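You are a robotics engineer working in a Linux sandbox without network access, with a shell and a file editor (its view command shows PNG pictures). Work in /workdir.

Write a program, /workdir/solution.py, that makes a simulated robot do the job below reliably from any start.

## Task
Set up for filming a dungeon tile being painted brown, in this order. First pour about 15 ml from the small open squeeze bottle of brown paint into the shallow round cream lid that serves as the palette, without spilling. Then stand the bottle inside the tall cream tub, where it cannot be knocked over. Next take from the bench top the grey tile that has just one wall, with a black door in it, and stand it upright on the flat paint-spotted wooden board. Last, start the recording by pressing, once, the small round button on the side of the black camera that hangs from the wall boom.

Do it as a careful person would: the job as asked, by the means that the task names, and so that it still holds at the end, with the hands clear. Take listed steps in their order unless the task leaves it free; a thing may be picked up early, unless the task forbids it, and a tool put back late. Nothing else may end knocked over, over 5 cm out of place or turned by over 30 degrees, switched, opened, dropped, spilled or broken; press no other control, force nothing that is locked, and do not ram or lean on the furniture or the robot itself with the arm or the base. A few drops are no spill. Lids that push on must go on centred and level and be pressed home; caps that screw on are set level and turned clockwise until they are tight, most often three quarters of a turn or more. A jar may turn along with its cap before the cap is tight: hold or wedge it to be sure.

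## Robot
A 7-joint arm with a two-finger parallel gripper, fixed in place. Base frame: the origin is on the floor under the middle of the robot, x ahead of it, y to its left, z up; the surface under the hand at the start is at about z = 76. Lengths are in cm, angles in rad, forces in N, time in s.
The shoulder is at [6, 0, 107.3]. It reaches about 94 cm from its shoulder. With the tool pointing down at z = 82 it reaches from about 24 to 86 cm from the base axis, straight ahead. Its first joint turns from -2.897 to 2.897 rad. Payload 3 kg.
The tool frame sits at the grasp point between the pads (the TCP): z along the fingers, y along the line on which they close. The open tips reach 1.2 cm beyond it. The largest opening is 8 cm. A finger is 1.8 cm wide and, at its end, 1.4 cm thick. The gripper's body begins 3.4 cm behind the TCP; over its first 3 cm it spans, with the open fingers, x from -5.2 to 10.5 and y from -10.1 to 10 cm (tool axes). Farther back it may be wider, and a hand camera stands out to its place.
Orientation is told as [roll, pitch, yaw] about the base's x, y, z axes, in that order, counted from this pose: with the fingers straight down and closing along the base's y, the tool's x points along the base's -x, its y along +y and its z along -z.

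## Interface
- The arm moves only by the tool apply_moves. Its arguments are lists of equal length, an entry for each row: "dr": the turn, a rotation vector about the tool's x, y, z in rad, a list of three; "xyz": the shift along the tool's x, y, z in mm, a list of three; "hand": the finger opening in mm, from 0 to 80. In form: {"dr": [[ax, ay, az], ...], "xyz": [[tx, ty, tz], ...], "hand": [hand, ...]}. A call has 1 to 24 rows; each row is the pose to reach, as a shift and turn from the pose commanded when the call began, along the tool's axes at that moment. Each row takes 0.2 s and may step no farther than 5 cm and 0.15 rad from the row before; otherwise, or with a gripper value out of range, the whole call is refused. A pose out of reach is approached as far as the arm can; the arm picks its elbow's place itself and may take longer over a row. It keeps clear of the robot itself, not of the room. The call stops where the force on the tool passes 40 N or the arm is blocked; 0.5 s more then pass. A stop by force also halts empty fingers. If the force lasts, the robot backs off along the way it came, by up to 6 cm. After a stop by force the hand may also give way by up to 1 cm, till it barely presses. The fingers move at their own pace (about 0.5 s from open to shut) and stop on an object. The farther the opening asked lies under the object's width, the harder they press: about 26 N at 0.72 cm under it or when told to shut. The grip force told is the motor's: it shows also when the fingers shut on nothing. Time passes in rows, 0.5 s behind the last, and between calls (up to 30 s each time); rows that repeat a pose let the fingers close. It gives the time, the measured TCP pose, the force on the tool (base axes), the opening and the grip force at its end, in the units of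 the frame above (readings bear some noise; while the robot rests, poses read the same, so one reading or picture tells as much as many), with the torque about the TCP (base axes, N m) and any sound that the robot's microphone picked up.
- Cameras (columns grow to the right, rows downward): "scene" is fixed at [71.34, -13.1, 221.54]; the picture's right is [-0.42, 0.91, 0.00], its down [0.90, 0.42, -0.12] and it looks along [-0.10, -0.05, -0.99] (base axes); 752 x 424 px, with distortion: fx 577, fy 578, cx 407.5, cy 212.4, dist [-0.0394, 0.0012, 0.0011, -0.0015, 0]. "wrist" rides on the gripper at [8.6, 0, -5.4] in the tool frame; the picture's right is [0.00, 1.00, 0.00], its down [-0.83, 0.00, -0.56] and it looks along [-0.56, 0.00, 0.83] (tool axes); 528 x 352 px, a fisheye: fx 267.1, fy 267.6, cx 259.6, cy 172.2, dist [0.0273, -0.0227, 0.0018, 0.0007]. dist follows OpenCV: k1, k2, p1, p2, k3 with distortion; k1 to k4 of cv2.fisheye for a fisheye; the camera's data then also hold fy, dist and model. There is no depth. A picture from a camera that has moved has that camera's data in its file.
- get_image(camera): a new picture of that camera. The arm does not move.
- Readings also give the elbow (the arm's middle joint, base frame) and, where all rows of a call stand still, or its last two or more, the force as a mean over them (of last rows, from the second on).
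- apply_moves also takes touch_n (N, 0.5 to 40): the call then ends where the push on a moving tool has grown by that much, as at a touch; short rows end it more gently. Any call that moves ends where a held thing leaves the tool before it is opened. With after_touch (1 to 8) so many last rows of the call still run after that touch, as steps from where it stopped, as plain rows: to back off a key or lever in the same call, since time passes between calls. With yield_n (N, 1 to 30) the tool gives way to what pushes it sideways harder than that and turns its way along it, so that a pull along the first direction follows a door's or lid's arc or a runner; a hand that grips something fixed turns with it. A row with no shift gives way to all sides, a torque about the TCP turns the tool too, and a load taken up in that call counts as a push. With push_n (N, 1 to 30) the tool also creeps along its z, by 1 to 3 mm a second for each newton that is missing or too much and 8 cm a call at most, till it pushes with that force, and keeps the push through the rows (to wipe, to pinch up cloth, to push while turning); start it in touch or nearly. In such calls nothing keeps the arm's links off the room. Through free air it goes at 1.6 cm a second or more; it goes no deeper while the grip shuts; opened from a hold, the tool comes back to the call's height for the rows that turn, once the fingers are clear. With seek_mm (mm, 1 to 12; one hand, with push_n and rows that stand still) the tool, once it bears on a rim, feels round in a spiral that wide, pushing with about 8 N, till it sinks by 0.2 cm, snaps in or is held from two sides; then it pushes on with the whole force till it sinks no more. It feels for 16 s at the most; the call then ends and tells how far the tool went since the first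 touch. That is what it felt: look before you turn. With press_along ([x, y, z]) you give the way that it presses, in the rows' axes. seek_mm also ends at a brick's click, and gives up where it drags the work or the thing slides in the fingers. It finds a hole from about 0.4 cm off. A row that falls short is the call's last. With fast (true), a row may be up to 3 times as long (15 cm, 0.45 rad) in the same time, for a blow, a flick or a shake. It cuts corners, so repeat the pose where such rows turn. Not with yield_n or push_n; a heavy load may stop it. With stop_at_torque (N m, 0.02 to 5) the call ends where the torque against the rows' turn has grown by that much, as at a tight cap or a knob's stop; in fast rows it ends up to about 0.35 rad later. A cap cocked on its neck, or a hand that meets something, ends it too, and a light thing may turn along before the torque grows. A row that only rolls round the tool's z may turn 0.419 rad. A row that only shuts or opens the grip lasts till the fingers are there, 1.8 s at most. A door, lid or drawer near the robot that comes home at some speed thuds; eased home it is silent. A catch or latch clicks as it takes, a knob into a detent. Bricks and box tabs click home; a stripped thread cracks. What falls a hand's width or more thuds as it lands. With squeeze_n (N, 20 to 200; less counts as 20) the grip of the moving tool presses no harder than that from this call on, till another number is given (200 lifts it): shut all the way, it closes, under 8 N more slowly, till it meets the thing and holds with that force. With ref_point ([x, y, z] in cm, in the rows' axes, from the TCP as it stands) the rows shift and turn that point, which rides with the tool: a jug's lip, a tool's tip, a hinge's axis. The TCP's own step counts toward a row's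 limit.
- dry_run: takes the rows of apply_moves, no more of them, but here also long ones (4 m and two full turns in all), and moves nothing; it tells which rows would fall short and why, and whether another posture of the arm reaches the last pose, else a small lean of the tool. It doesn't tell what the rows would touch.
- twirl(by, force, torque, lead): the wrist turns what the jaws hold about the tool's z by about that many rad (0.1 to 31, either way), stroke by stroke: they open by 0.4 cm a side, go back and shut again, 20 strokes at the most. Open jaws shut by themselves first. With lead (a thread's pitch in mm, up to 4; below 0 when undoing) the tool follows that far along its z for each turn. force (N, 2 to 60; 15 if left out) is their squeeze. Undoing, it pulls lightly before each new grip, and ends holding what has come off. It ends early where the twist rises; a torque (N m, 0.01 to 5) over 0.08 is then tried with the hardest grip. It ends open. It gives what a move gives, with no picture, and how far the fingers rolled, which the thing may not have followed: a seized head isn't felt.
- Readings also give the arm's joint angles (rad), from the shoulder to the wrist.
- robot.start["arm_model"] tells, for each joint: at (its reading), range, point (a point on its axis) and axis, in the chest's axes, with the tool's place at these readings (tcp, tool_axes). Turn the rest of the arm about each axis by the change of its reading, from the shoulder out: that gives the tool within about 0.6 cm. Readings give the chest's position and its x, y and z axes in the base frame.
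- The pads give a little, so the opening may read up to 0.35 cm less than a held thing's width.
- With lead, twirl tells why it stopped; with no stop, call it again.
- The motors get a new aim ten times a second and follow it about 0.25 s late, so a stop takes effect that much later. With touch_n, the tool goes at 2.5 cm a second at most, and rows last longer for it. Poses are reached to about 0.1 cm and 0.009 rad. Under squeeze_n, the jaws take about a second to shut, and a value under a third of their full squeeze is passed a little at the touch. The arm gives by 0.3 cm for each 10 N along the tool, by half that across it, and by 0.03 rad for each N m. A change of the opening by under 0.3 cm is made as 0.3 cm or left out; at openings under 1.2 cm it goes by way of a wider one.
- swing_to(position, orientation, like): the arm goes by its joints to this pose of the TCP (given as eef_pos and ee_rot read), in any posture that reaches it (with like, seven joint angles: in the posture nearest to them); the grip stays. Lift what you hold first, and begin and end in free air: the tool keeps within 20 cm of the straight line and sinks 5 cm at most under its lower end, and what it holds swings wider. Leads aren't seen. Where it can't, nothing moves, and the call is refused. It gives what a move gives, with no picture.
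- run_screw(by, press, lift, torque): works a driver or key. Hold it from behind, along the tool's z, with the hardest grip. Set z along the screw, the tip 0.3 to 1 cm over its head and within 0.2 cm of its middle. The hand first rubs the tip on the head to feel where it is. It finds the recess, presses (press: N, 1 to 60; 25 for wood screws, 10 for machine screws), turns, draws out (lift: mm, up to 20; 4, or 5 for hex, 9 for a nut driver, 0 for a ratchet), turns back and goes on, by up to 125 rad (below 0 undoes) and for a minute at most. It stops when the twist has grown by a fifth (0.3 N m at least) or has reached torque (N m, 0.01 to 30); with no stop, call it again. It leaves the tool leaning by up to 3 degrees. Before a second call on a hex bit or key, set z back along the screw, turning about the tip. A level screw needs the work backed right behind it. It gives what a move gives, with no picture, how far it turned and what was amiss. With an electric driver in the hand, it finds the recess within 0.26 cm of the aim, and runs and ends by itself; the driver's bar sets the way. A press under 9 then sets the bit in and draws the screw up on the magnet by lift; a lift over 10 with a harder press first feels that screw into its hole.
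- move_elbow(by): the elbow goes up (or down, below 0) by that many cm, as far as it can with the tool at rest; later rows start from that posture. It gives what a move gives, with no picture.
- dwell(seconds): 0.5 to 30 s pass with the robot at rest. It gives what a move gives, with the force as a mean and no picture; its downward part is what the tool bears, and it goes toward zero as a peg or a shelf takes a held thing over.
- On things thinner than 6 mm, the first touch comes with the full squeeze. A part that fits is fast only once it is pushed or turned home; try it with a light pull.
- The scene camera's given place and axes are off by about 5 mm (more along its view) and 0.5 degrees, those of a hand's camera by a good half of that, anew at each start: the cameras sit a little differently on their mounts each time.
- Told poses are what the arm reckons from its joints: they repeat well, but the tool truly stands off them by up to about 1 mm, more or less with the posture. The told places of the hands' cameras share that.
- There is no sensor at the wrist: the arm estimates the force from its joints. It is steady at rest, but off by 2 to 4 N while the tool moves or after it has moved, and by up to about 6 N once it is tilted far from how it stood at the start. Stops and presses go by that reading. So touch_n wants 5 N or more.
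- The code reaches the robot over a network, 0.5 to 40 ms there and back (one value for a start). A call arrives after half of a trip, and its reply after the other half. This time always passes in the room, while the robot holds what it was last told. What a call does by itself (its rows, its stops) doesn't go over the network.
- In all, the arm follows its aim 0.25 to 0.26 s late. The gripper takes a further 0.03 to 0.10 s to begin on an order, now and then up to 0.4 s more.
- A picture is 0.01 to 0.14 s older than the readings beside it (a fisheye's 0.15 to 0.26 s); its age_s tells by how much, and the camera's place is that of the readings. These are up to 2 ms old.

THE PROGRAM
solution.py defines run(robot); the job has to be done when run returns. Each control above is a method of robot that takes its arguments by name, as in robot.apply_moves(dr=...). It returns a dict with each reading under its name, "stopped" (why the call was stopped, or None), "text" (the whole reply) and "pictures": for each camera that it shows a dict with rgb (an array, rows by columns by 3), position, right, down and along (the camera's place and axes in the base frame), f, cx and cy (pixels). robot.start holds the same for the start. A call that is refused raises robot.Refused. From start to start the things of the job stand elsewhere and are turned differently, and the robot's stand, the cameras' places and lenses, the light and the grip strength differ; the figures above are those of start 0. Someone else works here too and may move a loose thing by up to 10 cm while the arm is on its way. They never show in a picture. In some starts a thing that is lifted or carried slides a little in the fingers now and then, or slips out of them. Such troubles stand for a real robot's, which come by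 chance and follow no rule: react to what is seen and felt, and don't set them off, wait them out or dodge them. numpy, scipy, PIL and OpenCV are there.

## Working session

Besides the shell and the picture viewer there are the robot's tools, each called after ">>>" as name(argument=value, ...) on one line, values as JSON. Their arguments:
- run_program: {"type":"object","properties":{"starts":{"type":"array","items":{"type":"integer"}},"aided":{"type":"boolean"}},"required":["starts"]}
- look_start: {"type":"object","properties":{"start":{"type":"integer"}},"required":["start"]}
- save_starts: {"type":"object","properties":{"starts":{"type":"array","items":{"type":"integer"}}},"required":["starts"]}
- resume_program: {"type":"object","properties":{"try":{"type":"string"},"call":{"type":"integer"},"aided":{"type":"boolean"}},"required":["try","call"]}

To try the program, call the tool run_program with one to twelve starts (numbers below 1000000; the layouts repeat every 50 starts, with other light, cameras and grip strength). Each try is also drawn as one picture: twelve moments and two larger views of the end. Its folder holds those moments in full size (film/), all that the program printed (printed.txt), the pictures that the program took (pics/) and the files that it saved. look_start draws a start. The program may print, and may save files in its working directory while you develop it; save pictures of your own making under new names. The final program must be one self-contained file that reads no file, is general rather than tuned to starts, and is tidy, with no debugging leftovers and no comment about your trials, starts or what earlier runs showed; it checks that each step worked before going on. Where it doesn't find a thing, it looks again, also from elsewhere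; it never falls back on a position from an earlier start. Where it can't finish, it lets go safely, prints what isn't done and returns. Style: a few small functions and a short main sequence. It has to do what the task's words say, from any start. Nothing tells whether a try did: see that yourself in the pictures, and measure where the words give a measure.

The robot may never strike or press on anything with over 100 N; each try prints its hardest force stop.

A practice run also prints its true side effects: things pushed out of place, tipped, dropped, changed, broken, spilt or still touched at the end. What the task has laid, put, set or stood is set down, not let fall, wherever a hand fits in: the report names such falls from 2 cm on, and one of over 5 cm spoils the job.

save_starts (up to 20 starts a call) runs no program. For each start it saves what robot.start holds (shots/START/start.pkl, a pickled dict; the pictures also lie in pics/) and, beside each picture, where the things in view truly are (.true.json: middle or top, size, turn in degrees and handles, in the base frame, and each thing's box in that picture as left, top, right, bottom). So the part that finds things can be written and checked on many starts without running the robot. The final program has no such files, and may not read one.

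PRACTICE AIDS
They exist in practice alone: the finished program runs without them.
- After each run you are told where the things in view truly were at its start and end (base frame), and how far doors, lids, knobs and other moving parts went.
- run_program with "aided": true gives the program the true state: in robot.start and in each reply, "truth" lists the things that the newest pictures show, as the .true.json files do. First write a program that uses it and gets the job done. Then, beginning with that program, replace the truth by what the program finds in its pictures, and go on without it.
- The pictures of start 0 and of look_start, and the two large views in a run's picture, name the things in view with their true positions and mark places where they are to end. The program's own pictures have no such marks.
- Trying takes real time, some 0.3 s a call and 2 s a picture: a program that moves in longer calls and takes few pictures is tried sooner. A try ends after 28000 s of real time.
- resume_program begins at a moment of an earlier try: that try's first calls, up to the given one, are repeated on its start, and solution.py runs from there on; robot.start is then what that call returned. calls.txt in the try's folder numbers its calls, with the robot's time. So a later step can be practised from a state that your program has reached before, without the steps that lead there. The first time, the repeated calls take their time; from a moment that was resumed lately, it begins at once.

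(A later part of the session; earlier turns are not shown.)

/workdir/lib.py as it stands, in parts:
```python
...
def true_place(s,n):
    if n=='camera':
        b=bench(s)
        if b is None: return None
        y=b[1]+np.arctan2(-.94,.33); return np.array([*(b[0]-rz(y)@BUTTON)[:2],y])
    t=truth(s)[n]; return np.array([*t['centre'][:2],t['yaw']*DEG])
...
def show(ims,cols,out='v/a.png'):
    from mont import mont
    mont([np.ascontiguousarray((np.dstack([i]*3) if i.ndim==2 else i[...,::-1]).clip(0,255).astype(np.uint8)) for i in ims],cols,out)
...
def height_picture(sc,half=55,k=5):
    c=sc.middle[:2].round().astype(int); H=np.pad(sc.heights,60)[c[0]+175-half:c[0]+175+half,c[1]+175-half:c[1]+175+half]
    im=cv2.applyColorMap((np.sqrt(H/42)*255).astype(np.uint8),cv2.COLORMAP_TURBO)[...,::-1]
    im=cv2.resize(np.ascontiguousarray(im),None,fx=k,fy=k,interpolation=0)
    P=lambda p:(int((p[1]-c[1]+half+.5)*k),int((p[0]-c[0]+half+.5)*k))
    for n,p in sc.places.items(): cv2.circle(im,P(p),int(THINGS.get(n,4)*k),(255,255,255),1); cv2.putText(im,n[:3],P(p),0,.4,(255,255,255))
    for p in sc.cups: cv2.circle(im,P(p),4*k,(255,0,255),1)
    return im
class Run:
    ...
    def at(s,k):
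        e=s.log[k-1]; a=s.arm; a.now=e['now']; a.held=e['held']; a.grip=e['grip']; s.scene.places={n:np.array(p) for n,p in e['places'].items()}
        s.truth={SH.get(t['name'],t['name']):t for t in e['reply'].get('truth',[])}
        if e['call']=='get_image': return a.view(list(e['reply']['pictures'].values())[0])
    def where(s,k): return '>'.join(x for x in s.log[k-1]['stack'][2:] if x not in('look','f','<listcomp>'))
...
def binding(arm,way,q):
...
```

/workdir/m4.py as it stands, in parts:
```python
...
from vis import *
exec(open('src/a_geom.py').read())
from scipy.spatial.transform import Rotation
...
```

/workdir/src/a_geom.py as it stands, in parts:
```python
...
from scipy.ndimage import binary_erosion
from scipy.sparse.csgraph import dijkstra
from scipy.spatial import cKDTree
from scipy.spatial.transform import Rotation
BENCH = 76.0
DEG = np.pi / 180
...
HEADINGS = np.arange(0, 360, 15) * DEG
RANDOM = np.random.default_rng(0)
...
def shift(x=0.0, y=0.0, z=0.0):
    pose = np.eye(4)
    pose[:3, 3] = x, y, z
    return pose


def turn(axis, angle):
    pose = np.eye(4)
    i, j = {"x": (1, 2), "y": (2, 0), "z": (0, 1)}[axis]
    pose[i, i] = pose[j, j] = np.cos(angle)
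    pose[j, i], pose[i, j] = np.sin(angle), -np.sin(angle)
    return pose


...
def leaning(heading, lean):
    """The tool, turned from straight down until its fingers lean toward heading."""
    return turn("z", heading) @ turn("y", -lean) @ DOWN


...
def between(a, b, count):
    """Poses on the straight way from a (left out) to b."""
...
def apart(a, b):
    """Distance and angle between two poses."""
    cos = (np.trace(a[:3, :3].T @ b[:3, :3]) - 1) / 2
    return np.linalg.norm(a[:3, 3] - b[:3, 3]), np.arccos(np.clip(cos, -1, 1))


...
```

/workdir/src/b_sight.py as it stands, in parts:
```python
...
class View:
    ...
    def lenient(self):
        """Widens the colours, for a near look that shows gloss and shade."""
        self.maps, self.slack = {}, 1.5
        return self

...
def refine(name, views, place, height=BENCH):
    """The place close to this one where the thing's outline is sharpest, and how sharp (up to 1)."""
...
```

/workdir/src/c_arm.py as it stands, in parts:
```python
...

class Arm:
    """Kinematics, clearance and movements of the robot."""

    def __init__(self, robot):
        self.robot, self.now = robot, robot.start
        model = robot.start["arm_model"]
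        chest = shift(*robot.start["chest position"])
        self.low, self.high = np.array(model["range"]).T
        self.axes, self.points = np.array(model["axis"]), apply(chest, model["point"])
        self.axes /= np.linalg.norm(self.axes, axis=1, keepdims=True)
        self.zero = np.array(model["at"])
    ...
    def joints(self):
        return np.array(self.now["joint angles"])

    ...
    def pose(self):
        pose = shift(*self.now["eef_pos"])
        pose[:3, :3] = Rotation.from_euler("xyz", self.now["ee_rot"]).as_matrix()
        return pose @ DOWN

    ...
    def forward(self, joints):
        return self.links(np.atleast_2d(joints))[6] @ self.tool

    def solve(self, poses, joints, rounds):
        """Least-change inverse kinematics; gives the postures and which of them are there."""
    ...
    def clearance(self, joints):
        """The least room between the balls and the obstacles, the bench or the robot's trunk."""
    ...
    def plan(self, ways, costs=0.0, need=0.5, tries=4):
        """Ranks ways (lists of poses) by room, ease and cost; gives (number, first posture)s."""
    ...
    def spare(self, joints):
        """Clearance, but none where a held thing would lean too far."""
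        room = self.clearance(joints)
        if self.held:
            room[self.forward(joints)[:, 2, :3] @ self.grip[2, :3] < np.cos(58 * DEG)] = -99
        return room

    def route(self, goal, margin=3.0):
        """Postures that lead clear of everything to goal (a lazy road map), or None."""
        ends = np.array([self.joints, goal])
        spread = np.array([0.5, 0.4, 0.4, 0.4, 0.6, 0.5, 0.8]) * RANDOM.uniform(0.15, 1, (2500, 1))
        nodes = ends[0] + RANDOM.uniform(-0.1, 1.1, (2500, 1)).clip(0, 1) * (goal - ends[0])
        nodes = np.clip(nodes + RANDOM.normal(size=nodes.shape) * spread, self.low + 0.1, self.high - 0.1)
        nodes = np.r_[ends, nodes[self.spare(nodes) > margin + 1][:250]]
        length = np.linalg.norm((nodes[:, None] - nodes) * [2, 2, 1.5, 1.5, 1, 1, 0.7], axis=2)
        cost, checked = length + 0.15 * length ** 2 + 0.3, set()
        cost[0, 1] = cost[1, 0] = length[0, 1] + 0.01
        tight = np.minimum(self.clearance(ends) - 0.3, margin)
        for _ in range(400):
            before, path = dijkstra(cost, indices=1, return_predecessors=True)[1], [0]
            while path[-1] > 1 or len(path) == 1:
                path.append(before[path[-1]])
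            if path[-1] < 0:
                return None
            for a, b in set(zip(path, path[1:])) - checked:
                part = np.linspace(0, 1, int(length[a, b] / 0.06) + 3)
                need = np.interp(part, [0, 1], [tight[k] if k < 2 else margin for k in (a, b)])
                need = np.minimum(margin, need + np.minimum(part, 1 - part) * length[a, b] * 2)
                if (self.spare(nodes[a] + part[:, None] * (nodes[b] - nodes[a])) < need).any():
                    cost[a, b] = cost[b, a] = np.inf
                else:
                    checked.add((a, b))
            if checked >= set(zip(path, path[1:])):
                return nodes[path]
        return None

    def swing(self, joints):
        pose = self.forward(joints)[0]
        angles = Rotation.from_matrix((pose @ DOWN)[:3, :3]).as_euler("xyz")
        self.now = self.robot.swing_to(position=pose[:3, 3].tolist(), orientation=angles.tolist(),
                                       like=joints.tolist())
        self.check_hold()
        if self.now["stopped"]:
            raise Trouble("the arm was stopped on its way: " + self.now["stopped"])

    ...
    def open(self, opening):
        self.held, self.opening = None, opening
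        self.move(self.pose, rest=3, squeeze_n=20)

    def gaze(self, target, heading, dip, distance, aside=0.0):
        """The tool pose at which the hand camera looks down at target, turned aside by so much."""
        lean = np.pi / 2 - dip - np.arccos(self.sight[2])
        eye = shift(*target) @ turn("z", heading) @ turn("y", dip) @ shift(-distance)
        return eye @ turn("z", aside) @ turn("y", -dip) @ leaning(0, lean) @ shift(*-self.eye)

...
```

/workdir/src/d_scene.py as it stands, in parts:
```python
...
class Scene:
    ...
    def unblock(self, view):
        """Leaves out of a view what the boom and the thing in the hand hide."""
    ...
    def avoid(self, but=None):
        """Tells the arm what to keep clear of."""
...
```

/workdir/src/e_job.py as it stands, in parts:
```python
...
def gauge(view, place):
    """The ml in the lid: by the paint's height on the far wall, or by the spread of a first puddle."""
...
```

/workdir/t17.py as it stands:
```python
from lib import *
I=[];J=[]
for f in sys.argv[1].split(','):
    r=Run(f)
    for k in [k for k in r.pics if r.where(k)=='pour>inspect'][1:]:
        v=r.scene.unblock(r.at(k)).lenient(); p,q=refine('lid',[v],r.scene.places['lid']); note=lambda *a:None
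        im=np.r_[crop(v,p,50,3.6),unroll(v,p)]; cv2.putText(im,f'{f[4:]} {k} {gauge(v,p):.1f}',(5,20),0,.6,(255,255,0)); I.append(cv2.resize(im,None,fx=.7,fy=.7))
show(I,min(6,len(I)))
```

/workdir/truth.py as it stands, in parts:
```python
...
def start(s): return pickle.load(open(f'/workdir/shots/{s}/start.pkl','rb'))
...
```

>>> run_program(starts=[1,2,4,5,6,7], aided=true)

```text
start 1: the program ran to its end; ended at 126 s after 52 calls; force stops 0; side effects: earth stone is still touched; picture: runs/032_start1/film.png
truly, at the start (base frame, cm): earth stone paint bottle middle [10.1, 69.7, 81.1], turned 148.0 degrees; palette lid middle [39.1, 77.2, 76.9], turned 34.0 degrees; cream mixing tub middle [22.5, 89.6, 80.0], turned -22.0 degrees; single doorway tile middle [0.4, 62.9, 78.9], turned -25.0 degrees; drying board middle [35.2, 56.3, 76.3], turned 168.0 degrees; overhead camera middle [44.0, 64.6, 102.7], turned to -35.0 degrees (shut -35.0, open 35.0)
truly, at the end (base frame, cm): earth stone paint bottle middle [34.3, 81.7, 84.1], turned 25.0 degrees; palette lid middle [39.1, 77.2, 76.9], turned 34.0 degrees; cream mixing tub middle [22.5, 89.6, 80.0], turned -22.0 degrees; single doorway tile middle [0.4, 62.9, 78.9], turned -25.0 degrees; drying board middle [35.2, 56.3, 76.3], turned 168.0 degrees; rinse water cup middle [43.6, 87.0, 81.0], turned 0.0 degrees; corner doorway tile middle [49.2, 71.5, 78.9], turned -110.0 degrees; earth stone paint bottle cap middle [15.0, 80.0, 77.9], turned 0.0 degrees; overhead camera middle [44.0, 64.6, 102.7], turned to -35.0 degrees (shut -35.0, open 35.0); fine paint brush middle [61.0, 68.8, 76.3], turned 176.0 degrees; clear mixing cup middle [38.6, 113.6, 83.8], turned 0.0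 degrees; clear mixing cup middle [38.6, 113.6, 82.4], turned 0.0 degrees; clear mixing cup middle [38.6, 113.6, 81.0], turned 0.0 degrees; gold paint bottle middle [27.1, 114.1, 86.4], turned 36.0 degrees; castle grey paint bottle middle [69.5, 74.5, 81.2], turned -60.0 degrees; clear drip cup middle [26.0, 114.9, 81.0], turned 0.0 degrees
truly, parts that move: overhead camera turns from -35 (shut) to 35 (open) degrees: -35 at the start, -35 to -35 on the way, -35 at the end
ml 0.5 | tilt 86.0 | SLID bottle 35 [-0.2  0.  -0.1  0.2] | SLID bottle 42 [ 0.1  0.  -0.1 -0.6] | ml 7.0 | tilt 89.2 | ml 16.9 | tight | tight | tight | EXC Trouble('no clear way for the arm') stow_bottle>reach>go | cpu 39

start 2: the program ran to its end; ended at 54 s after 22 calls; force stops 0; side effects: earth stone is still touched; picture: runs/032_start2/film.png
truly, at the start (base frame, cm): earth stone paint bottle middle [21.8, 59.2, 81.1], turned -163.0 degrees; palette lid middle [60.0, 29.7, 76.9], turned 122.0 degrees; cream mixing tub middle [46.0, 74.0, 80.0], turned -64.0 degrees; single doorway tile middle [19.6, 66.4, 78.9], turned 127.0 degrees; drying board middle [33.1, 52.9, 76.3], turned -161.0 degrees; overhead camera middle [41.5, 35.8, 102.7], turned to -35.0 degrees (shut -35.0, open 35.0)
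truly, at the end (base frame, cm): earth stone paint bottle middle [21.7, 59.1, 87.1], turned -161.0 degrees; palette lid middle [60.0, 29.7, 76.9], turned 122.0 degrees; cream mixing tub middle [46.0, 74.0, 80.0], turned -64.0 degrees; single doorway tile middle [19.6, 66.4, 78.9], turned 127.0 degrees; drying board middle [33.1, 52.9, 76.3], turned -161.0 degrees; earth stone paint bottle cap middle [31.8, 67.2, 77.9], turned -45.0 degrees; overhead camera middle [41.5, 35.8, 102.7], turned to -35.0 degrees (shut -35.0, open 35.0); grey floor tile middle [2.8, 86.3, 76.4], turned -40.0 degrees; rinse water cup middle [57.0, 51.9, 81.0], turned -45.0 degrees; bare floor tile middle [8.8, 92.3, 76.3], turned -48.0 degrees; corner doorway tile middle [50.0, 37.0, 78.9], turned -155.0 degrees; blue acrylic bottle middle [45.1, 90.9, 85.8], turned -62.0 degrees; blue acrylic bottle cap middle [45.1, 90.9, 96.5], turned -62.0 degrees; black ink pot lid middle [15.2, 100.1, 79.9], turned -45.0 degrees; black ink pot middle [15.2, 100.1, 78.0], turned -45.0 degrees
truly, parts that move: overhead camera turns from -35 (shut) to 35 (open) degrees: -35 at the start, -35 to -35 on the way, -35 at the end; spare toggle switch turns from -20 (shut) to 20 (open) degrees: -20 at the start, -20 to -20 on the way, -20 at the end; camera boom turns from -12 (shut) to 75 (open) degrees: -12 at the start, -12 to -12 on the way, -12 at the end
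tight | tight | tight | EXC Trouble('no clear way for the arm') pour>inspect>gaze>go | cpu 151

start 4: the program ran to its end; ended at 201 s after 99 calls; force stops 0; side effects: none; picture: runs/032_start4/film.png
truly, at the start (base frame, cm): earth stone paint bottle middle [64.3, 42.3, 81.1], turned 140.0 degrees; palette lid middle [60.2, 10.1, 76.9], turned -76.0 degrees; cream mixing tub middle [69.4, 18.7, 80.0], turned 65.0 degrees; single doorway tile middle [48.9, 26.5, 78.9], turned 170.0 degrees; drying board middle [66.7, -5.0, 76.3], turned 21.0 degrees
truly, at the end (base frame, cm): earth stone paint bottle middle [69.7, 18.6, 81.5], turned 50.0 degrees; cream mixing tub middle [69.4, 18.7, 80.0], turned 65.0 degrees; single doorway tile middle [67.0, -5.0, 79.5], turned 96.0 degrees; drying board middle [66.7, -5.0, 76.3], turned 21.0 degrees; overhead camera record key middle [79.5, 7.2, 103.5], slid to -0.0 (shut 0.0, open 0.2); overhead camera middle [80.3, 4.0, 102.7], turned to -34.5 degrees (shut -35.0, open 35.0); corner doorway tile middle [88.9, 5.2, 78.9], turned -155.0 degrees; used paper towel middle [83.8, -16.6, 76.4], its own corners [[87.6, -7.3, 76.9], [74.0, -17.2, 76.0], [80.2, -26.0, 76.4], [93.6, -16.1, 76.3]], 100% lying open; rinse water cup middle [95.9, 20.1, 81.0], turned -45.0 degrees; fine paint brush middle [95.3, -5.1, 76.3], turned 131.0 degrees; castle grey paint bottle cap middle [105.4, -7.1, 87.5], turned -105.0 degrees; earth stone paint bottle cap middle [70.7, 35.4, 77.9], turned -45.0 degrees
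truly, parts that move: overhead camera record key slides from 0 (shut) to 2 (open) mm: -0 at the start, -0 to 1.5 on the way, -0 at the end; overhead camera turns from -35 (shut) to 35 (open) degrees: -35 at the start, -35 to -34.5 on the way, -34.5 at the end; camera boom turns from -12 (shut) to 75 (open) degrees: -12 at the start, -12 to -12 on the way, -12 at the end
ml 0.2 | tilt 86.0 | ml 8.6 | tilt 88.6 | ml 14.8 | button [ 79.47   7.38 103.37] yaw -29 q 0.89 axis [ 0.61  0.35 -0.71] | depth [-0.04  0.    0.02] True click | cpu 52

start 5: the program ran to its end; ended at 255 s after 106 calls; force stops 0; side effects: none; picture: runs/032_start5/film.png
truly, at the start (base frame, cm): earth stone paint bottle middle [41.6, 67.0, 81.1], turned -133.0 degrees; palette lid middle [45.5, 24.1, 76.9], turned 4.0 degrees; cream mixing tub middle [58.2, 69.9, 80.0], turned -120.0 degrees; single doorway tile middle [33.6, 75.3, 78.9], turned 110.0 degrees; drying board middle [31.6, 36.4, 76.3], turned -98.0 degrees; overhead camera middle [48.5, 28.7, 102.7], turned to -35.0 degrees (shut -35.0, open 35.0)
truly, at the end (base frame, cm): earth stone paint bottle middle [58.1, 70.3, 81.5], turned -163.0 degrees; palette lid middle [45.5, 24.1, 76.9], turned 4.0 degrees; cream mixing tub middle [58.2, 69.9, 80.0], turned -120.0 degrees; single doorway tile middle [31.8, 36.5, 79.5], turned 67.0 degrees; drying board middle [31.6, 36.4, 76.3], turned -98.0 degrees; overhead camera record key middle [47.6, 32.0, 103.5], slid to -0.0 (shut 0.0, open 0.2); overhead camera middle [48.5, 28.7, 102.7], turned to -35.0 degrees (shut -35.0, open 35.0); corner doorway tile middle [57.1, 29.9, 78.9], turned -155.0 degrees; rinse water cup middle [64.1, 44.8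, 81.0], turned -45.0 degrees; fine paint brush middle [63.5, 19.7, 76.3], turned 131.0 degrees; castle grey paint bottle cap middle [73.5, 17.7, 87.5], turned -105.0 degrees; used paper towel middle [52.0, 8.1, 76.4], its own corners [[55.8, 17.5, 76.9], [42.2, 7.6, 76.0], [48.3, -1.3, 76.4], [61.8, 8.6, 76.3]], 100% lying open
truly, parts that move: overhead camera turns from -35 (shut) to 35 (open) degrees: -35 at the start, -35 to -35 on the way, -35 at the end; overhead camera record key slides from 0 (shut) to 2 (open) mm: -0 at the start, -0 to 1.3 on the way, -0 at the end; tripod camera shutter key slides from 0 (shut) to 2 (open) mm: -0 at the start, -0 to -0 on the way, -0 at the end
ml 1.1 | tilt 86.0 | ml 10.2 | tilt 87.9 | ml 15.5 | button [ 47.85  32.04 103.63] yaw -31 q 0.89 axis [ 0.96 -0.13 -0.26] | depth [-0.24 -0.01 -0.03] True click | cpu 97

start 6: the program ran to its end; ended at 230 s after 104 calls; force stops 0; side effects: none; picture: runs/032_start6/film.png
truly, at the start (base frame, cm): earth stone paint bottle middle [41.9, 81.0, 81.1], turned 51.0 degrees; palette lid middle [58.4, 38.6, 76.9], turned -33.0 degrees; cream mixing tub middle [29.1, 84.5, 80.0], turned -162.0 degrees; single doorway tile middle [31.9, 71.6, 78.9], turned 158.0 degrees; drying board middle [27.2, 50.8, 76.3], turned 121.0 degrees; overhead camera record key middle [51.1, 56.3, 103.5], slid to -0.0 (shut 0.0, open 0.2); overhead camera middle [54.0, 54.6, 102.7], turned to -35.0 degrees (shut -35.0, open 35.0)
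truly, at the end (base frame, cm): earth stone paint bottle middle [29.4, 84.6, 81.5], turned 95.0 degrees; palette lid middle [58.4, 38.6, 76.9], turned -33.0 degrees; cream mixing tub middle [29.1, 84.5, 80.0], turned -162.0 degrees; single doorway tile middle [26.9, 51.4, 79.5], turned 151.0 degrees; drying board middle [27.2, 50.8, 76.3], turned 121.0 degrees; overhead camera record key middle [51.1, 56.3, 103.5], slid to -0.0 (shut 0.0, open 0.2); overhead camera middle [54.0, 54.6, 102.7], turned to -34.9 degrees (shut -35.0, open 35.0); corner doorway tile middle [59.2, 61.5, 78.9], turned -110.0 degrees; used paper towel middle [71.0, 42.5, 76.4], its own corners [[67.1, 51.8, 76.9], [64.5, 35.2, 76.0], [75.1, 33.3, 76.4], [77.6, 49.8, 76.3]], 100% lying open; rinse water cup middle [53.6, 77.0, 81.0], turned 0.0 degrees; fine paint brush middle [71.0, 58.8, 76.3], turned 176.0 degrees; castle grey paint bottle cap middle [79.5, 64.5, 87.5], turned -60.0 degrees; earth stone paint bottle cap middle [25.0, 70.0, 77.9], turned 0.0 degrees
truly, parts that move: overhead camera record key slides from 0 (shut) to 2 (open) mm: -0 at the start, -0 to 1.4 on the way, -0 at the end; overhead camera turns from -35 (shut) to 35 (open) degrees: -35 at the start, -35 to -34.9 on the way, -34.9 at the end; camera boom turns from -12 (shut) to 75 (open) degrees: -12 at the start, -12 to -12 on the way, -12 at the end
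ml 1.0 | tilt 86.0 | ml 9.4 | tilt 88.2 | ml 13.1 | tilt 89.0 | ml 18.5 | button [ 50.96  56.29 103.42] yaw 16 q 0.93 axis [ 0.61  0.35 -0.71] | depth [-0.   -0.05 -0.05] True click | cpu 63

start 7: the program ran to its end; ended at 208 s after 95 calls; force stops 0; side effects: none; picture: runs/032_start7/film.png
truly, at the start (base frame, cm): earth stone paint bottle middle [62.8, 28.4, 81.1], turned -149.0 degrees; palette lid middle [66.8, 4.2, 76.9], turned 166.0 degrees; cream mixing tub middle [74.1, 31.8, 80.0], turned -137.0 degrees; single doorway tile middle [52.7, 26.9, 78.9], turned -47.0 degrees; drying board middle [51.9, 11.7, 76.3], turned 152.0 degrees; overhead camera record key middle [75.9, 10.7, 103.5], slid to -0.0 (shut 0.0, open 0.2); overhead camera middle [76.8, 7.5, 102.7], turned to -35.0 degrees (shut -35.0, open 35.0)
truly, at the end (base frame, cm): earth stone paint bottle middle [74.3, 31.8, 81.5], turned 180.0 degrees; palette lid middle [66.8, 4.2, 76.9], turned 166.0 degrees; cream mixing tub middle [74.1, 31.8, 80.0], turned -137.0 degrees; single doorway tile middle [51.6, 11.7, 79.5], turned -58.0 degrees; drying board middle [51.9, 11.7, 76.3], turned 151.0 degrees; overhead camera record key middle [75.9, 10.7, 103.5], slid to -0.0 (shut 0.0, open 0.2); overhead camera middle [76.8, 7.5, 102.7], turned to -34.9 degrees (shut -35.0, open 35.0); corner doorway tile middle [85.3, 8.7, 78.9], turned -155.0 degrees; rinse water cup middle [92.3, 23.6, 81.0], turned -45.0 degrees; earth stone paint bottle cap middle [67.2, 38.9, 77.9], turned -45.0 degrees; fine paint brush middle [91.8, -1.6, 76.3], turned 131.0 degrees; used paper towel middle [80.3, -13.1, 76.4], its own corners [[84.1, -3.7, 76.9], [70.5, -13.6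, 76.0], [76.6, -22.5, 76.4], [90.1, -12.6, 76.3]], 100% lying open
truly, parts that move: overhead camera record key slides from 0 (shut) to 2 (open) mm: -0 at the start, -0 to 1.4 on the way, -0 at the end; overhead camera turns from -35 (shut) to 35 (open) degrees: -35 at the start, -35 to -34.9 on the way, -34.9 at the end
ml 0.3 | tilt 86.0 | ml 7.0 | tilt 89.2 | ml 15.3 | button [ 76.05  10.81 103.5 ] yaw -27 q 0.96 axis [ 0.96 -0.13 -0.26] | depth [-0.16  0.04  0.06] True click | cpu 67
```

```bash
cd /workdir && export OMP_NUM_THREADS=1 OPENBLAS_NUM_THREADS=1 && cat > t21.py <<'E'
from lib import *
note=lambda *a:None
for f in sys.argv[1].split(','):
    r=Run(f); out=[]
    G=shift(z=8.0) @ leaning(0, 40 * DEG)
    for k,e in enumerate(r.log,1):
        if e['call']=='dwell':
            r.at(k); P=r.arm.pose@np.linalg.inv(G); out.append(f"tilt {np.degrees(np.arccos(P[2,2])):.2f} roll {np.degrees(np.arcsin(P[2,1])):.0f} hd {np.degrees(np.arctan2(P[1,2],P[0,2])):.0f}")
        if e['call']=='get_image' and r.where(k)=='pour>inspect':
            v=r.scene.unblock(r.at(k)).lenient(); p,q=refine('lid',[v],r.scene.places['lid']); out.append(f"[{k}] {gauge(v,p):.1f}")
    print(f,' | '.join(out))
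E
python t21.py 028_start0,028_start3,028_start24,032_start1,032_start4,032_start5,032_start6,032_start7; python t17.py 032_start1,032_start4,032_start5,032_start6,032_start7
```

```text
  covered 0.11 rim 2.77 level 0.24
  covered 1.0 rim 2.76 level 0.8
  covered 1.0 rim 2.74 level 0.78
  covered 1.0 rim 2.74 level 1.05
028_start0 [25] 0.8 | tilt 86.20 roll 17 hd -165 | [40] 10.3 | tilt 85.35 roll 18 hd -136 | [55] 10.0 | tilt 87.62 roll 17 hd 179 | [68] 15.3
  covered 0.07 rim 2.82 level 1.06
  covered 1.0 rim 2.8 level 0.59
  covered 1.0 rim 2.81 level 0.73
  covered 1.0 rim 2.81 level 1.39
028_start3 [26] 0.5 | tilt 83.60 roll -0 hd 90 | [36] 7.0 | tilt 85.89 roll 0 hd 90 | [45] 9.0 | tilt 92.71 roll 0 hd 90 | [54] 22.2
  covered 0.01 rim 2.83 level -0.53
  covered 0.94 rim 2.81 level 0.66
  covered 0.83 rim 2.82 level 1.03
  covered 0.89 rim 2.82 level 1.39
028_start24 [25] 0.1 | tilt 86.18 roll 0 hd -180 | [35] 7.7 | tilt 88.99 roll -0 hd 150 | [45] 15.0 | tilt 92.60 roll -0 hd 135 | [57] 22.2
  covered 0.07 rim 2.74 level 1.05
  covered 0.9 rim 2.82 level 0.63
  covered 1.0 rim 2.76 level 1.12
032_start1 [29] 0.5 | tilt 86.10 roll -51 hd -180 | [42] 7.0 | tilt 89.23 roll 52 hd -75 | [52] 16.9
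  covered 0.03 rim 2.79 level 0.17
  covered 1.0 rim 2.85 level 0.71
  covered 1.0 rim 2.83 level 1.02
032_start4 [25] 0.2 | tilt 85.81 roll 17 hd -75 | [38] 8.6 | tilt 88.41 roll 0 hd -90 | [49] 14.8
  covered 0.15 rim 2.77 level 0.22
  covered 1.0 rim 2.76 level 0.79
  covered 1.0 rim 2.77 level 1.05
032_start5 [26] 1.1 | tilt 85.77 roll 51 hd -180 | [43] 10.2 | tilt 87.67 roll 51 hd -180 | [61] 15.5
  covered 0.14 rim 2.78 level 1.05
  covered 1.0 rim 2.77 level 0.75
  covered 1.0 rim 2.79 level 0.93
  covered 1.0 rim 2.76 level 1.2
032_start6 [27] 1.0 | tilt 86.00 roll -17 hd 120 | [38] 9.4 | tilt 87.76 roll -17 hd 120 | [50] 13.1 | tilt 89.45 roll -18 hd 120 | [61] 18.5
  covered 0.04 rim 2.82 level 1.05
  covered 1.0 rim 2.84 level 0.53
  covered 1.0 rim 2.81 level 1.04
032_start7 [26] 0.3 | tilt 85.80 roll 17 hd 165 | [38] 7.0 | tilt 89.10 roll 0 hd 150 | [51] 15.3
  covered 0.9 rim 2.82 level 0.63
  covered 1.0 rim 2.76 level 1.12
  covered 1.0 rim 2.85 level 0.71
  covered 1.0 rim 2.83 level 1.02
  covered 1.0 rim 2.76 level 0.79
  covered 1.0 rim 2.77 level 1.05
  covered 1.0 rim 2.77 level 0.75
  covered 1.0 rim 2.79 level 0.93
  covered 1.0 rim 2.76 level 1.2
  covered 1.0 rim 2.84 level 0.53
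  covered 1.0 rim 2.81 level 1.04
```

View /workdir/v/a.png

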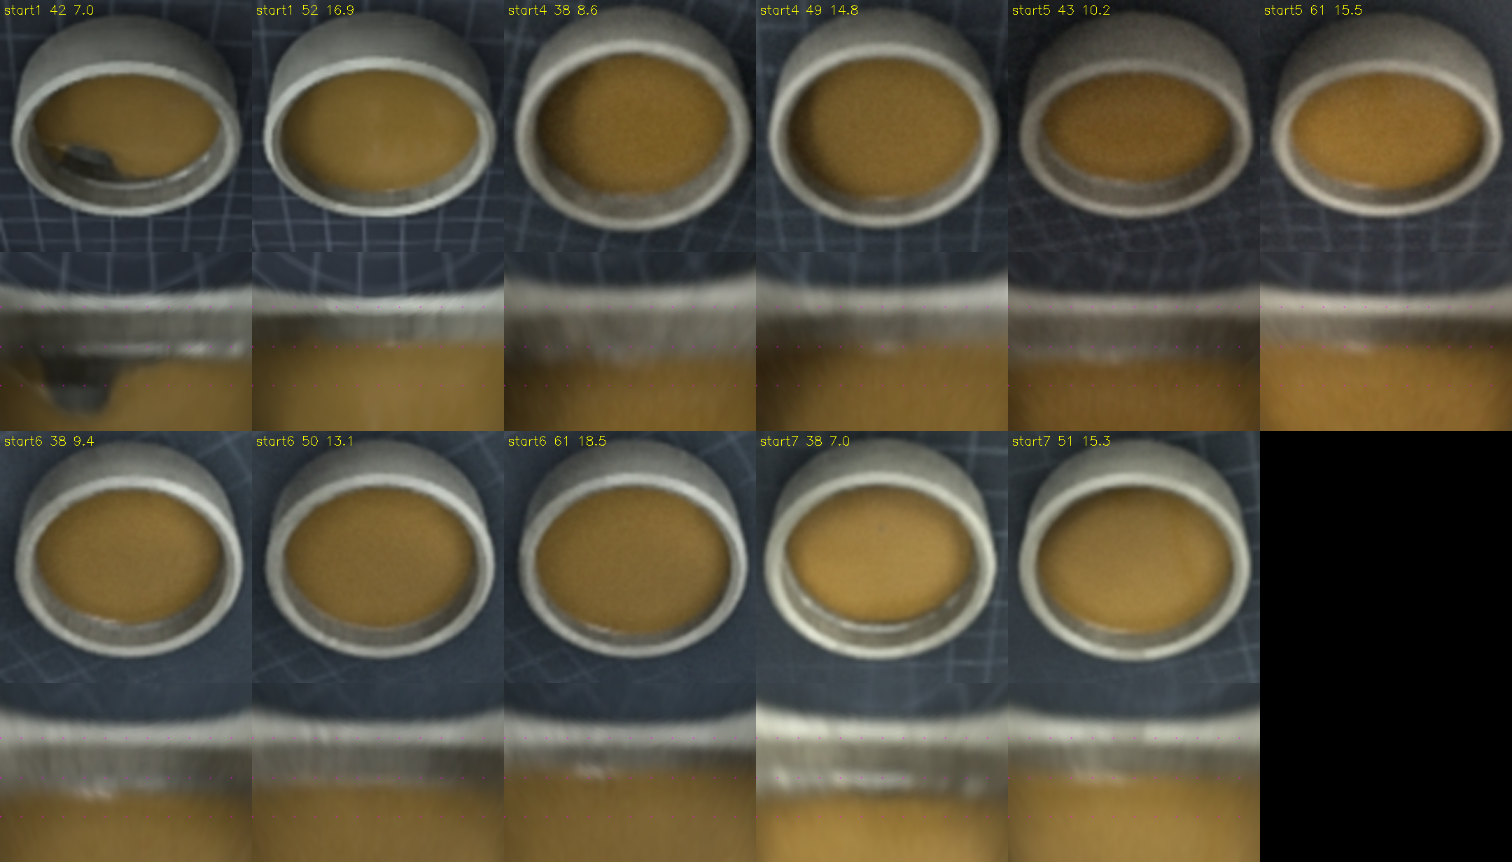

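```bash
cd /workdir && export OMP_NUM_THREADS=1 OPENBLAS_NUM_THREADS=1 && python - <<'E'
from lib import *
I=[]
for f in ('032_start1','032_start2'):
    r=Run(f); r.at(len(r.log)); I.append(cv2.resize(height_picture(r.scene),(560,560))); 
    im=r.start['pictures']['scene']['rgb']; I.append(cv2.resize(im,(993,560)))
show([np.concatenate(I[:2],1),np.concatenate(I[2:],1)],1)
E
```

```text
(no output)
```

View /workdir/v/a.png

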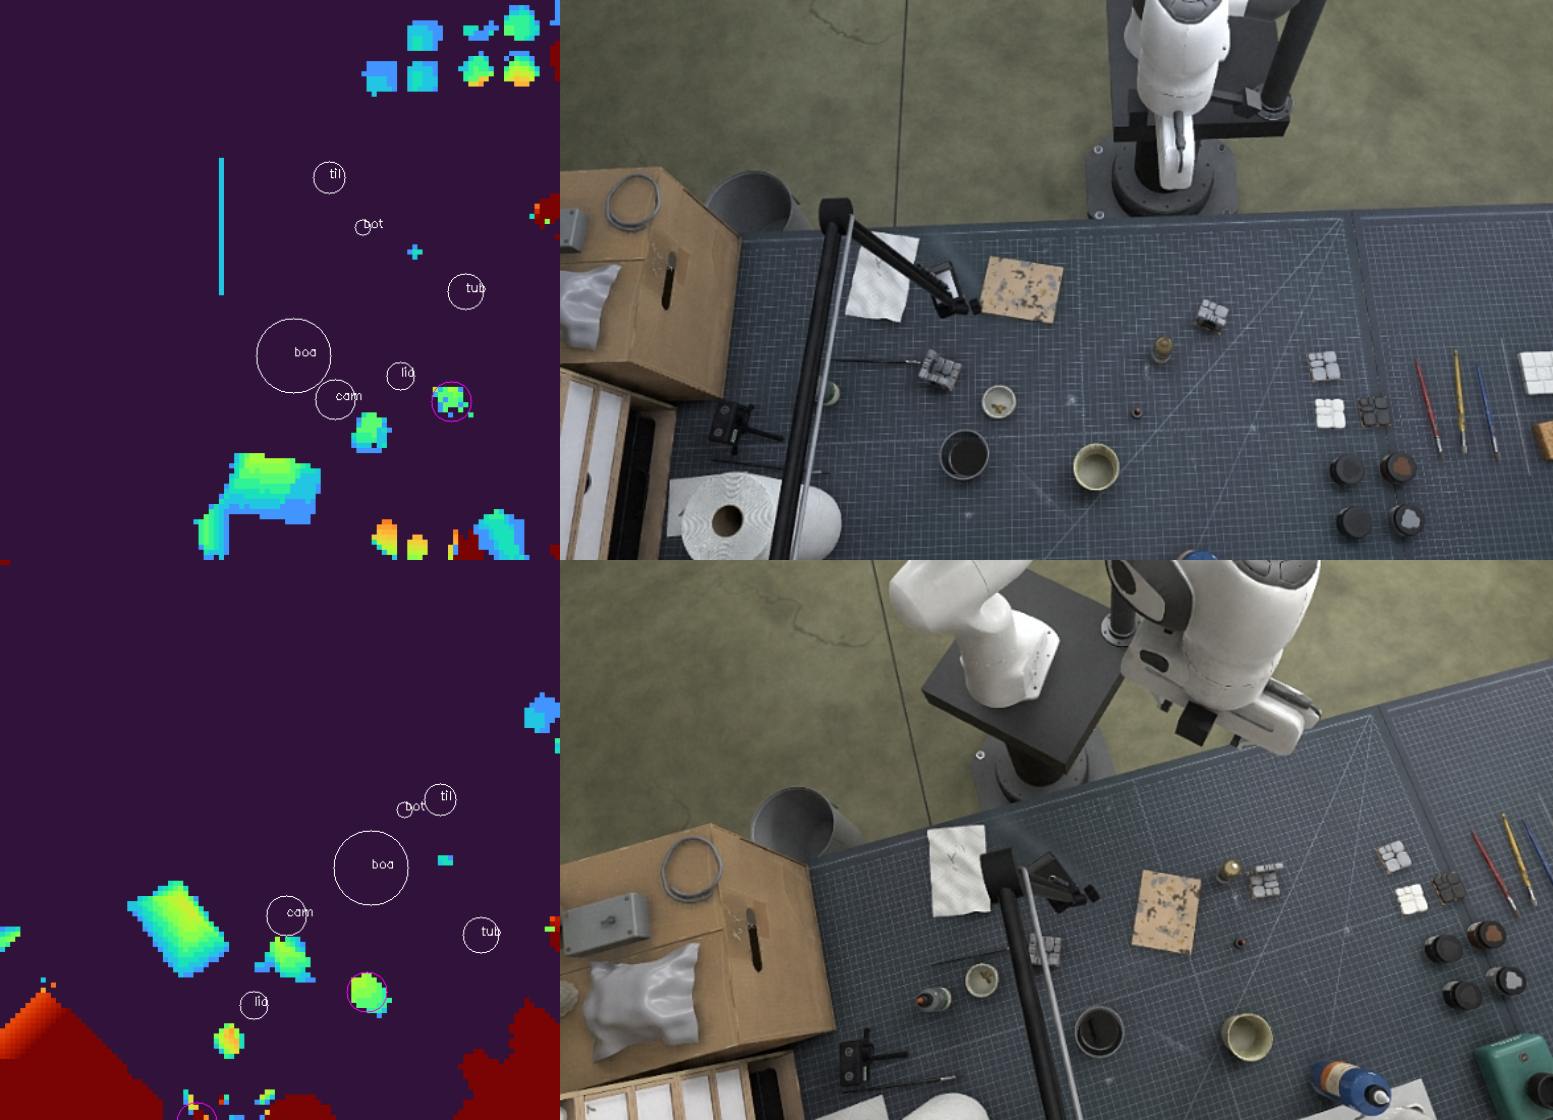

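```bash
cd /workdir && export OMP_NUM_THREADS=1 OPENBLAS_NUM_THREADS=1 && python - <<'E'
from lib import *
r=Run('032_start1'); r.at(len(r.log)); arm,sc=r.arm,r.scene
print(arm.points[1],arm.low,arm.high,sc.places['tub'])
tub=sc.places['tub']
sc.avoid('tub')
for lean in (40,45,50,55):
  arm.grip=shift(z=8.0) @ leaning(0, lean * DEG)
  for off in (0,-1):
    def way(h): 
        up=shift(*tub[:2],BENCH)@turn('z',h)
        return [up @ shift(x+off, 0, z) @ arm.grip for x, z in ((-6, 10), (0, 10), (0, 7), (0, 4), (0, 1.6))]
    res=arm.plan([way(h) for h in HEADINGS],0,0.5,12); n,room,strain,cost=arm.last_plan
    print(lean,off,len(res),sorted(set(n)),room.max())
# extreme reach for tubs, bottles, in all known layouts
import collections
for n in ('bottle','lid','tub','tile','board'):
    d=[]
    for s in range(40):
        try: p=true_place(s,n); d.append((round(np.hypot(p[0]-6,p[1])),s))
        except Exception as e: pass
    d.sort(); print(n,d[:3],d[-8:])
E
```

```text
[6.0000e+00 1.0000e-02 1.0732e+02] [-2.86234 -1.72788 -2.86234  0.10472 -2.86234 -0.57596 -3.64774] [2.86234 1.72788 2.86234 3.03687 2.86234 3.12414 2.07694] [22.73223245 89.9288409   0.        ]
40 0 0 [np.int64(2), np.int64(3), np.int64(4), np.int64(5), np.int64(6), np.int64(7), np.int64(8)] -99.0
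40 -1 32 [np.int64(2), np.int64(3), np.int64(4), np.int64(5), np.int64(6), np.int64(7), np.int64(8)] 1.9000831401340776
45 0 4 [np.int64(2), np.int64(3), np.int64(4), np.int64(5), np.int64(6), np.int64(7), np.int64(8)] 1.9001219518152426
45 -1 47 [np.int64(2), np.int64(3), np.int64(4), np.int64(5), np.int64(6), np.int64(7), np.int64(8)] 1.9000099196811022
50 0 23 [np.int64(2), np.int64(3), np.int64(4), np.int64(5), np.int64(6), np.int64(7), np.int64(8)] 1.9000048186856788
50 -1 46 [np.int64(2), np.int64(3), np.int64(4), np.int64(5), np.int64(6), np.int64(7), np.int64(8)] 1.9000001122366883
55 0 33 [np.int64(2), np.int64(3), np.int64(4), np.int64(5), np.int64(6), np.int64(7), np.int64(8)] 1.900079651850794
55 -1 41 [np.int64(2), np.int64(3), np.int64(4), np.int64(5), np.int64(6), np.int64(7), np.int64(8), np.int64(9)] 1.9000000261802144
bottle [(47, 34), (50, 16), (53, 9)] [(78, 23), (79, 37), (80, 13), (82, 10), (83, 31), (84, 28), (86, 27), (89, 6)]
lid [(37, 15), (40, 33), (41, 36)] [(69, 37), (72, 18), (73, 12), (73, 38), (74, 29), (75, 35), (80, 32), (84, 1)]
tub [(64, 23), (64, 31), (66, 4)] [(88, 6), (88, 22), (88, 24), (88, 36), (89, 25), (89, 28), (91, 1), (91, 34)]
tile [(46, 8), (46, 25), (47, 22)] [(76, 6), (76, 15), (76, 24), (76, 27), (76, 32), (78, 3), (78, 39), (80, 5)]
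board [(33, 21), (34, 19), (34, 22)] [(59, 23), (59, 39), (61, 4), (63, 1), (64, 11), (65, 35), (68, 25), (74, 16)]
```

```bash
cd /workdir && export OMP_NUM_THREADS=1 OPENBLAS_NUM_THREADS=1 && python - <<'E'
from lib import *
r=Run('032_start2'); r.at(len(r.log)); arm,sc=r.arm,r.scene
sc.avoid()
target=(*sc.places['lid'][:2],BENCH+2)
options = list(product(HEADINGS, (40 * DEG, 50 * DEG, 62 * DEG), (17,21,26),(-0.45, 0.45)))
ways=[[arm.gaze(target,*o)] for o in options]
t=time.time(); res=arm.plan(ways,0,0.5,6); print(time.time()-t,len(res),arm.joints,arm.clearance(arm.joints[None]),arm.spare(arm.joints[None]))
for n,q in res[:12]:
    t=time.time(); p=arm.route(q); print(np.round(np.array(options[n])*(57.3,57.3,1,1)),q.round(2),arm.clearance(q[None]).round(1),arm.spare(q[None]).round(1),None if p is None else len(p),round(time.time()-t,1))
E
```

```text
0.8290386199951172 464 [ 1.264  0.351  0.089  2.161  1.576  0.281 -1.977] [2.3824194] [2.3824194]
[90. 40. 26. -0.] [ 0.52  0.3  -0.17  2.25  0.58  0.21 -1.44] [3.3] [3.3] None 3.8
[90. 40. 26. -0.] [ 0.42  0.29 -0.07  2.26  0.5   0.2  -1.38] [3.3] [3.3] None 3.5
[90. 40. 26. -0.] [ 0.75  0.32 -0.39  2.23  0.76  0.25 -1.57] [3.3] [3.3] None 4.0
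[90. 40. 26. -0.] [ 0.3   0.29  0.03  2.26  0.4   0.18 -1.31] [3.3] [3.3] None 3.9
[75. 40. 26.  0.] [ 0.32  0.22 -0.03  2.18  0.46  1.   -1.63] [3.1] [3.1] None 4.3
[75. 40. 26.  0.] [ 0.48  0.23 -0.19  2.18  0.49  1.02 -1.65] [3.1] [3.1] None 4.3
[75. 40. 26.  0.] [ 0.7   0.24 -0.42  2.17  0.55  1.04 -1.69] [3.1] [3.1] None 4.1
[75. 40. 26.  0.] [ 0.7   0.24 -0.43  2.17  0.55  1.04 -1.69] [3.1] [3.1] None 4.6
[75. 40. 26. -0.] [ 0.85  0.26 -0.48  2.37  0.45  0.13 -1.03] [4.5] [4.5] None 3.8
[75. 40. 26.  0.] [ 0.03  0.23  0.27  2.19  0.38  0.98 -1.57] [3.1] [3.1] None 5.5
[75. 40. 26.  0.] [ 0.93  0.28 -0.66  2.17  0.62  1.08 -1.74] [3.1] [3.1] None 4.4
[75. 40. 26. -0.] [ 0.43  0.22 -0.12  2.39  0.    0.1  -0.68] [4.5] [4.5] None 3.7
```

```bash
cd /workdir && export OMP_NUM_THREADS=1 OPENBLAS_NUM_THREADS=1 && python - <<'E'
s=open('src/c_arm.py').read()
a=s.index("    def route("); b=s.index("        length = np.linalg.norm((nodes")
s=s[:a]+'''    def waypoints(self, goal, count=1500):
        """Postures round the direct way to goal; half of them draw the tool in and up, but don't tip it."""
        direct = np.linspace(self.joints, goal, count)
        spread = np.array([0.5, 0.4, 0.4, 0.4, 0.6, 0.5, 0.8]) * RANDOM.uniform(0.15, 1, (count, 1))
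        nodes = np.clip(direct + RANDOM.normal(size=direct.shape) * spread, self.low + 0.1, self.high - 0.1)
        poses = between(self.pose, self.forward(goal)[0], count)
        poses[:, :3, 3] = self.forward(nodes)[:, :3, 3] * RANDOM.uniform((0.3, 0.3, 1), 1, (count, 3))
        poses[:, 2, 3] = RANDOM.uniform(BENCH + 12, BENCH + 45, count)
        nodes[::2] = self.solve(poses[::2], nodes[::2], 10)[0]
        return RANDOM.permutation(nodes)

    def route(self, goal, margin=3.0):
        """Postures that lead clear of everything to goal (a lazy road map), or None."""
        ends, nodes = np.array([self.joints, goal]), self.waypoints(goal)
        nodes = np.r_[ends, nodes[self.spare(nodes) > margin + 1][:250]]
'''+s[b:]
open('src/c_arm.py','w').write(s)
E
cat > t22.py <<'E'
from lib import *
r=Run('032_start2'); r.at(len(r.log)); arm,sc=r.arm,r.scene
sc.avoid()
target=(*sc.places['lid'][:2],BENCH+2)
options = list(product(HEADINGS, (40 * DEG, 50 * DEG, 62 * DEG), (17,21,26),(-0.45, 0.45)))
ways=[[arm.gaze(target,*o)] for o in options]
t=time.time(); res=arm.plan(ways,0,0.5,6)
for n,q in res[:60:6]:
    t=time.time(); p=arm.route(q); print(np.round(np.array(options[n])*(57.3,57.3,1,1)),q.round(2),arm.clearance(q[None]).round(1),None if p is None else len(p),round(time.time()-t,1))
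E
python t22.py
```

```text
[90. 40. 26. -0.] [ 0.52  0.3  -0.17  2.25  0.58  0.21 -1.44] [3.3] None 4.5
[75. 40. 26.  0.] [ 0.7   0.24 -0.42  2.17  0.55  1.04 -1.69] [3.1] None 4.9
[90. 40. 26. -0.] [ 0.05  0.3   0.26  2.28  0.14  0.16 -1.12] [3.3] None 4.5
[75. 50. 26. -0.] [ 0.54  0.22 -0.19  2.27 -0.38  0.35 -0.34] [3.1] None 4.5
[60. 50. 26. -0.] [ 0.23  0.18  0.14  2.28 -0.63  0.49  0.13] [4.2] None 4.2
[45. 62. 26. -0.] [ 0.31  0.28  0.2   2.03 -0.56  0.96  0.31] [3.1] None 4.4
[60. 40. 21. -0.] [ 0.71  0.32 -0.37  2.35 -0.42  0.1   0.06] [2.9] None 4.5
[60. 40. 21. -0.] [ 0.49  0.3  -0.17  2.33 -0.67  0.14  0.24] [2.9] None 5.0
[30. 50. 26. -0.] [ 0.97  0.16 -0.49  2.29 -0.46  0.7   0.6 ] [3.2] None 4.8
[30. 50. 21.  0.] [ 0.66  0.3  -0.17  2.16  0.64  0.75 -0.79] [2.5] None 5.8
```

```bash
cd /workdir && export OMP_NUM_THREADS=1 OPENBLAS_NUM_THREADS=1 && python - <<'E'
from lib import *
r=Run('032_start2'); r.at(len(r.log)); arm,sc=r.arm,r.scene
sc.avoid()
goal=np.array([0.52,0.3,-0.17,2.25,0.58,0.21,-1.44])
print(arm.pose.round(2),arm.forward(goal).round(2),sc.places['camera'])
nodes=arm.waypoints(goal); ok=arm.spare(nodes)>4; print(ok.mean(),ok.sum())
nodes=nodes[ok][:250]
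part=np.linspace(0,1,40)[:,None]
for name,q in (('start',arm.joints),('goal',goal)):
    m=np.array([arm.spare(q+part*(n-q)).min() for n in nodes]); print(name,np.sort(m)[::-1][:20].round(1),(m>2).sum())
    print(binding(arm,arm.forward(q),q))
P=arm.forward(nodes)[:,:3,3]
print(np.histogram2d(np.hypot(P[:,0],P[:,1]),np.degrees(np.arctan2(P[:,1],P[:,0])),[np.arange(10,90,10),np.arange(-30,110,15)])[0].astype(int))
E
```

```text
[[ 0.2  -0.97 -0.17 21.7 ]
 [-0.74 -0.26  0.62 59.09]
 [-0.64  0.   -0.77 89.96]
 [ 0.    0.    0.    1.  ]] [[[-0.25 -0.9   0.35 64.07]
  [-0.92  0.33  0.21 18.36]
  [-0.3  -0.28 -0.91 91.85]
  [ 0.    0.    0.    1.  ]]] [42.40536781 35.71313414  5.80958653]
0.2673333333333333 401
start [2.4 2.4 2.4 2.4 2.4 2.4 2.4 2.4 2.4 2.4 2.4 2.4 2.4 2.4 2.4 2.4 2.4 2.4
 2.4 2.4] 123
(np.float64(2.4), 'step', 0, 'ball', 33, [19.0, 62.0, 6.0])
goal [3.2 3.2 3.2 3.2 3.2 3.2 3.2 3.2 3.2 3.2 3.2 3.2 3.2 3.2 3.2 3.2 3.2 3.2
 3.2 3.2] 86
(np.float64(3.2), 'step', 0, 'ball', 24, [65.0, 25.0, 20.0])
[[ 0  0  0  0  0  0  0  0  0]
 [ 0  0  0  0  0  0  0  0  0]
 [ 1  1  2  3  7  6  5  2  0]
 [ 2  2 11 16 10  9 23  8  2]
 [ 1  0  8 21  0  1 29 14  1]
 [ 3  0  3  7  0  0 17 10  4]
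 [ 1  0  0  2  0  1  7  4  2]]
```

```bash
cd /workdir && export OMP_NUM_THREADS=1 OPENBLAS_NUM_THREADS=1 && python - <<'E'
s=open('src/c_arm.py').read()
a=s.index("    def route("); b=s.index("    def swing(")
s=s[:a]+'''    def route(self, goal, margin=3.0):
        """Postures that lead clear of everything to goal, or None: a tree grows from each end."""
        def advance(a, b):
            line = np.linspace(a, b, int(span(a, b) / 0.06) + 3)
            need = np.minimum(margin, (tight + 2 * span(line[:, None], ends)).min(1))
            blocked = np.nonzero(self.spare(line) < need)[0]
            return line[max(blocked[0] - 3, 0)] if len(blocked) else b

        def shorten(path):
            last = next(k for k in range(len(path))[::-1] if k < 2 or advance(path[0], path[k]) is path[k])
            return path[:1] + (shorten(path[last:]) if last else [])

        ends, nodes = np.array([self.joints, goal]), self.waypoints(goal)
        tight, nodes = self.clearance(ends) - 0.3, nodes[self.spare(nodes) > margin + 1][:300]
        trees = [[[end]] for end in ends]
        for count, target in enumerate([goal, *nodes[np.argsort(span(nodes[:, None], ends).sum(1))]]):
            for tree in trees[::(-1) ** count]:
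                path = tree[np.argmin(span([path[-1] for path in tree], target))]
                target = advance(path[-1], target)
                tree.append(path + [target])
            if trees[0][-1][-1] is trees[1][-1][-1]:
                return shorten(trees[0][-1] + trees[1][-1][-2::-1])
        return None

'''+s[b:]
s=s.replace('''

class Arm:''','''

def span(a, b):
    """How far postures are apart."""
    return np.linalg.norm(np.subtract(a, b) * [2, 2, 1.5, 1.5, 1, 1, 0.7], axis=-1)


class Arm:''')
open('src/c_arm.py','w').write(s)
s=open('src/a_geom.py').read()
s=s.replace("from scipy.sparse.csgraph import dijkstra\n","")
open('src/a_geom.py','w').write(s)
E
sed -i 's/None if p is None else len(p),/None if p is None else (len(p),span(p[1:],p[:-1]).sum().round(1),span(p[0],p[-1]).round(1)),/' t22.py; python t22.py
```

```text
[90. 40. 26. -0.] [ 0.52  0.3  -0.17  2.25  0.58  0.21 -1.44] [3.3] (4, np.float64(5.5), np.float64(1.9)) 2.2
[75. 40. 26.  0.] [ 0.7   0.24 -0.42  2.17  0.55  1.04 -1.69] [3.1] (4, np.float64(5.2), np.float64(1.9)) 1.7
[90. 40. 26. -0.] [ 0.05  0.3   0.26  2.28  0.14  0.16 -1.12] [3.3] (6, np.float64(7.0), np.float64(2.9)) 2.1
[75. 50. 26. -0.] [ 0.54  0.22 -0.19  2.27 -0.38  0.35 -0.34] [3.1] (5, np.float64(5.8), np.float64(2.7)) 2.2
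[60. 50. 26. -0.] [ 0.23  0.18  0.14  2.28 -0.63  0.49  0.13] [4.2] (5, np.float64(7.0), np.float64(3.4)) 2.1
[45. 62. 26. -0.] [ 0.31  0.28  0.2   2.03 -0.56  0.96  0.31] [3.1] (5, np.float64(5.7), np.float64(3.4)) 2.0
[60. 40. 21. -0.] [ 0.71  0.32 -0.37  2.35 -0.42  0.1   0.06] [2.9] (4, np.float64(6.5), np.float64(2.8)) 1.9
[60. 40. 21. -0.] [ 0.49  0.3  -0.17  2.33 -0.67  0.14  0.24] [2.9] (5, np.float64(6.2), np.float64(3.2)) 2.0
[30. 50. 26. -0.] [ 0.97  0.16 -0.49  2.29 -0.46  0.7   0.6 ] [3.2] (5, np.float64(6.3), np.float64(3.0)) 1.6
[30. 50. 21.  0.] [ 0.66  0.3  -0.17  2.16  0.64  0.75 -0.79] [2.5] (5, np.float64(6.2), np.float64(1.8)) 1.9
```

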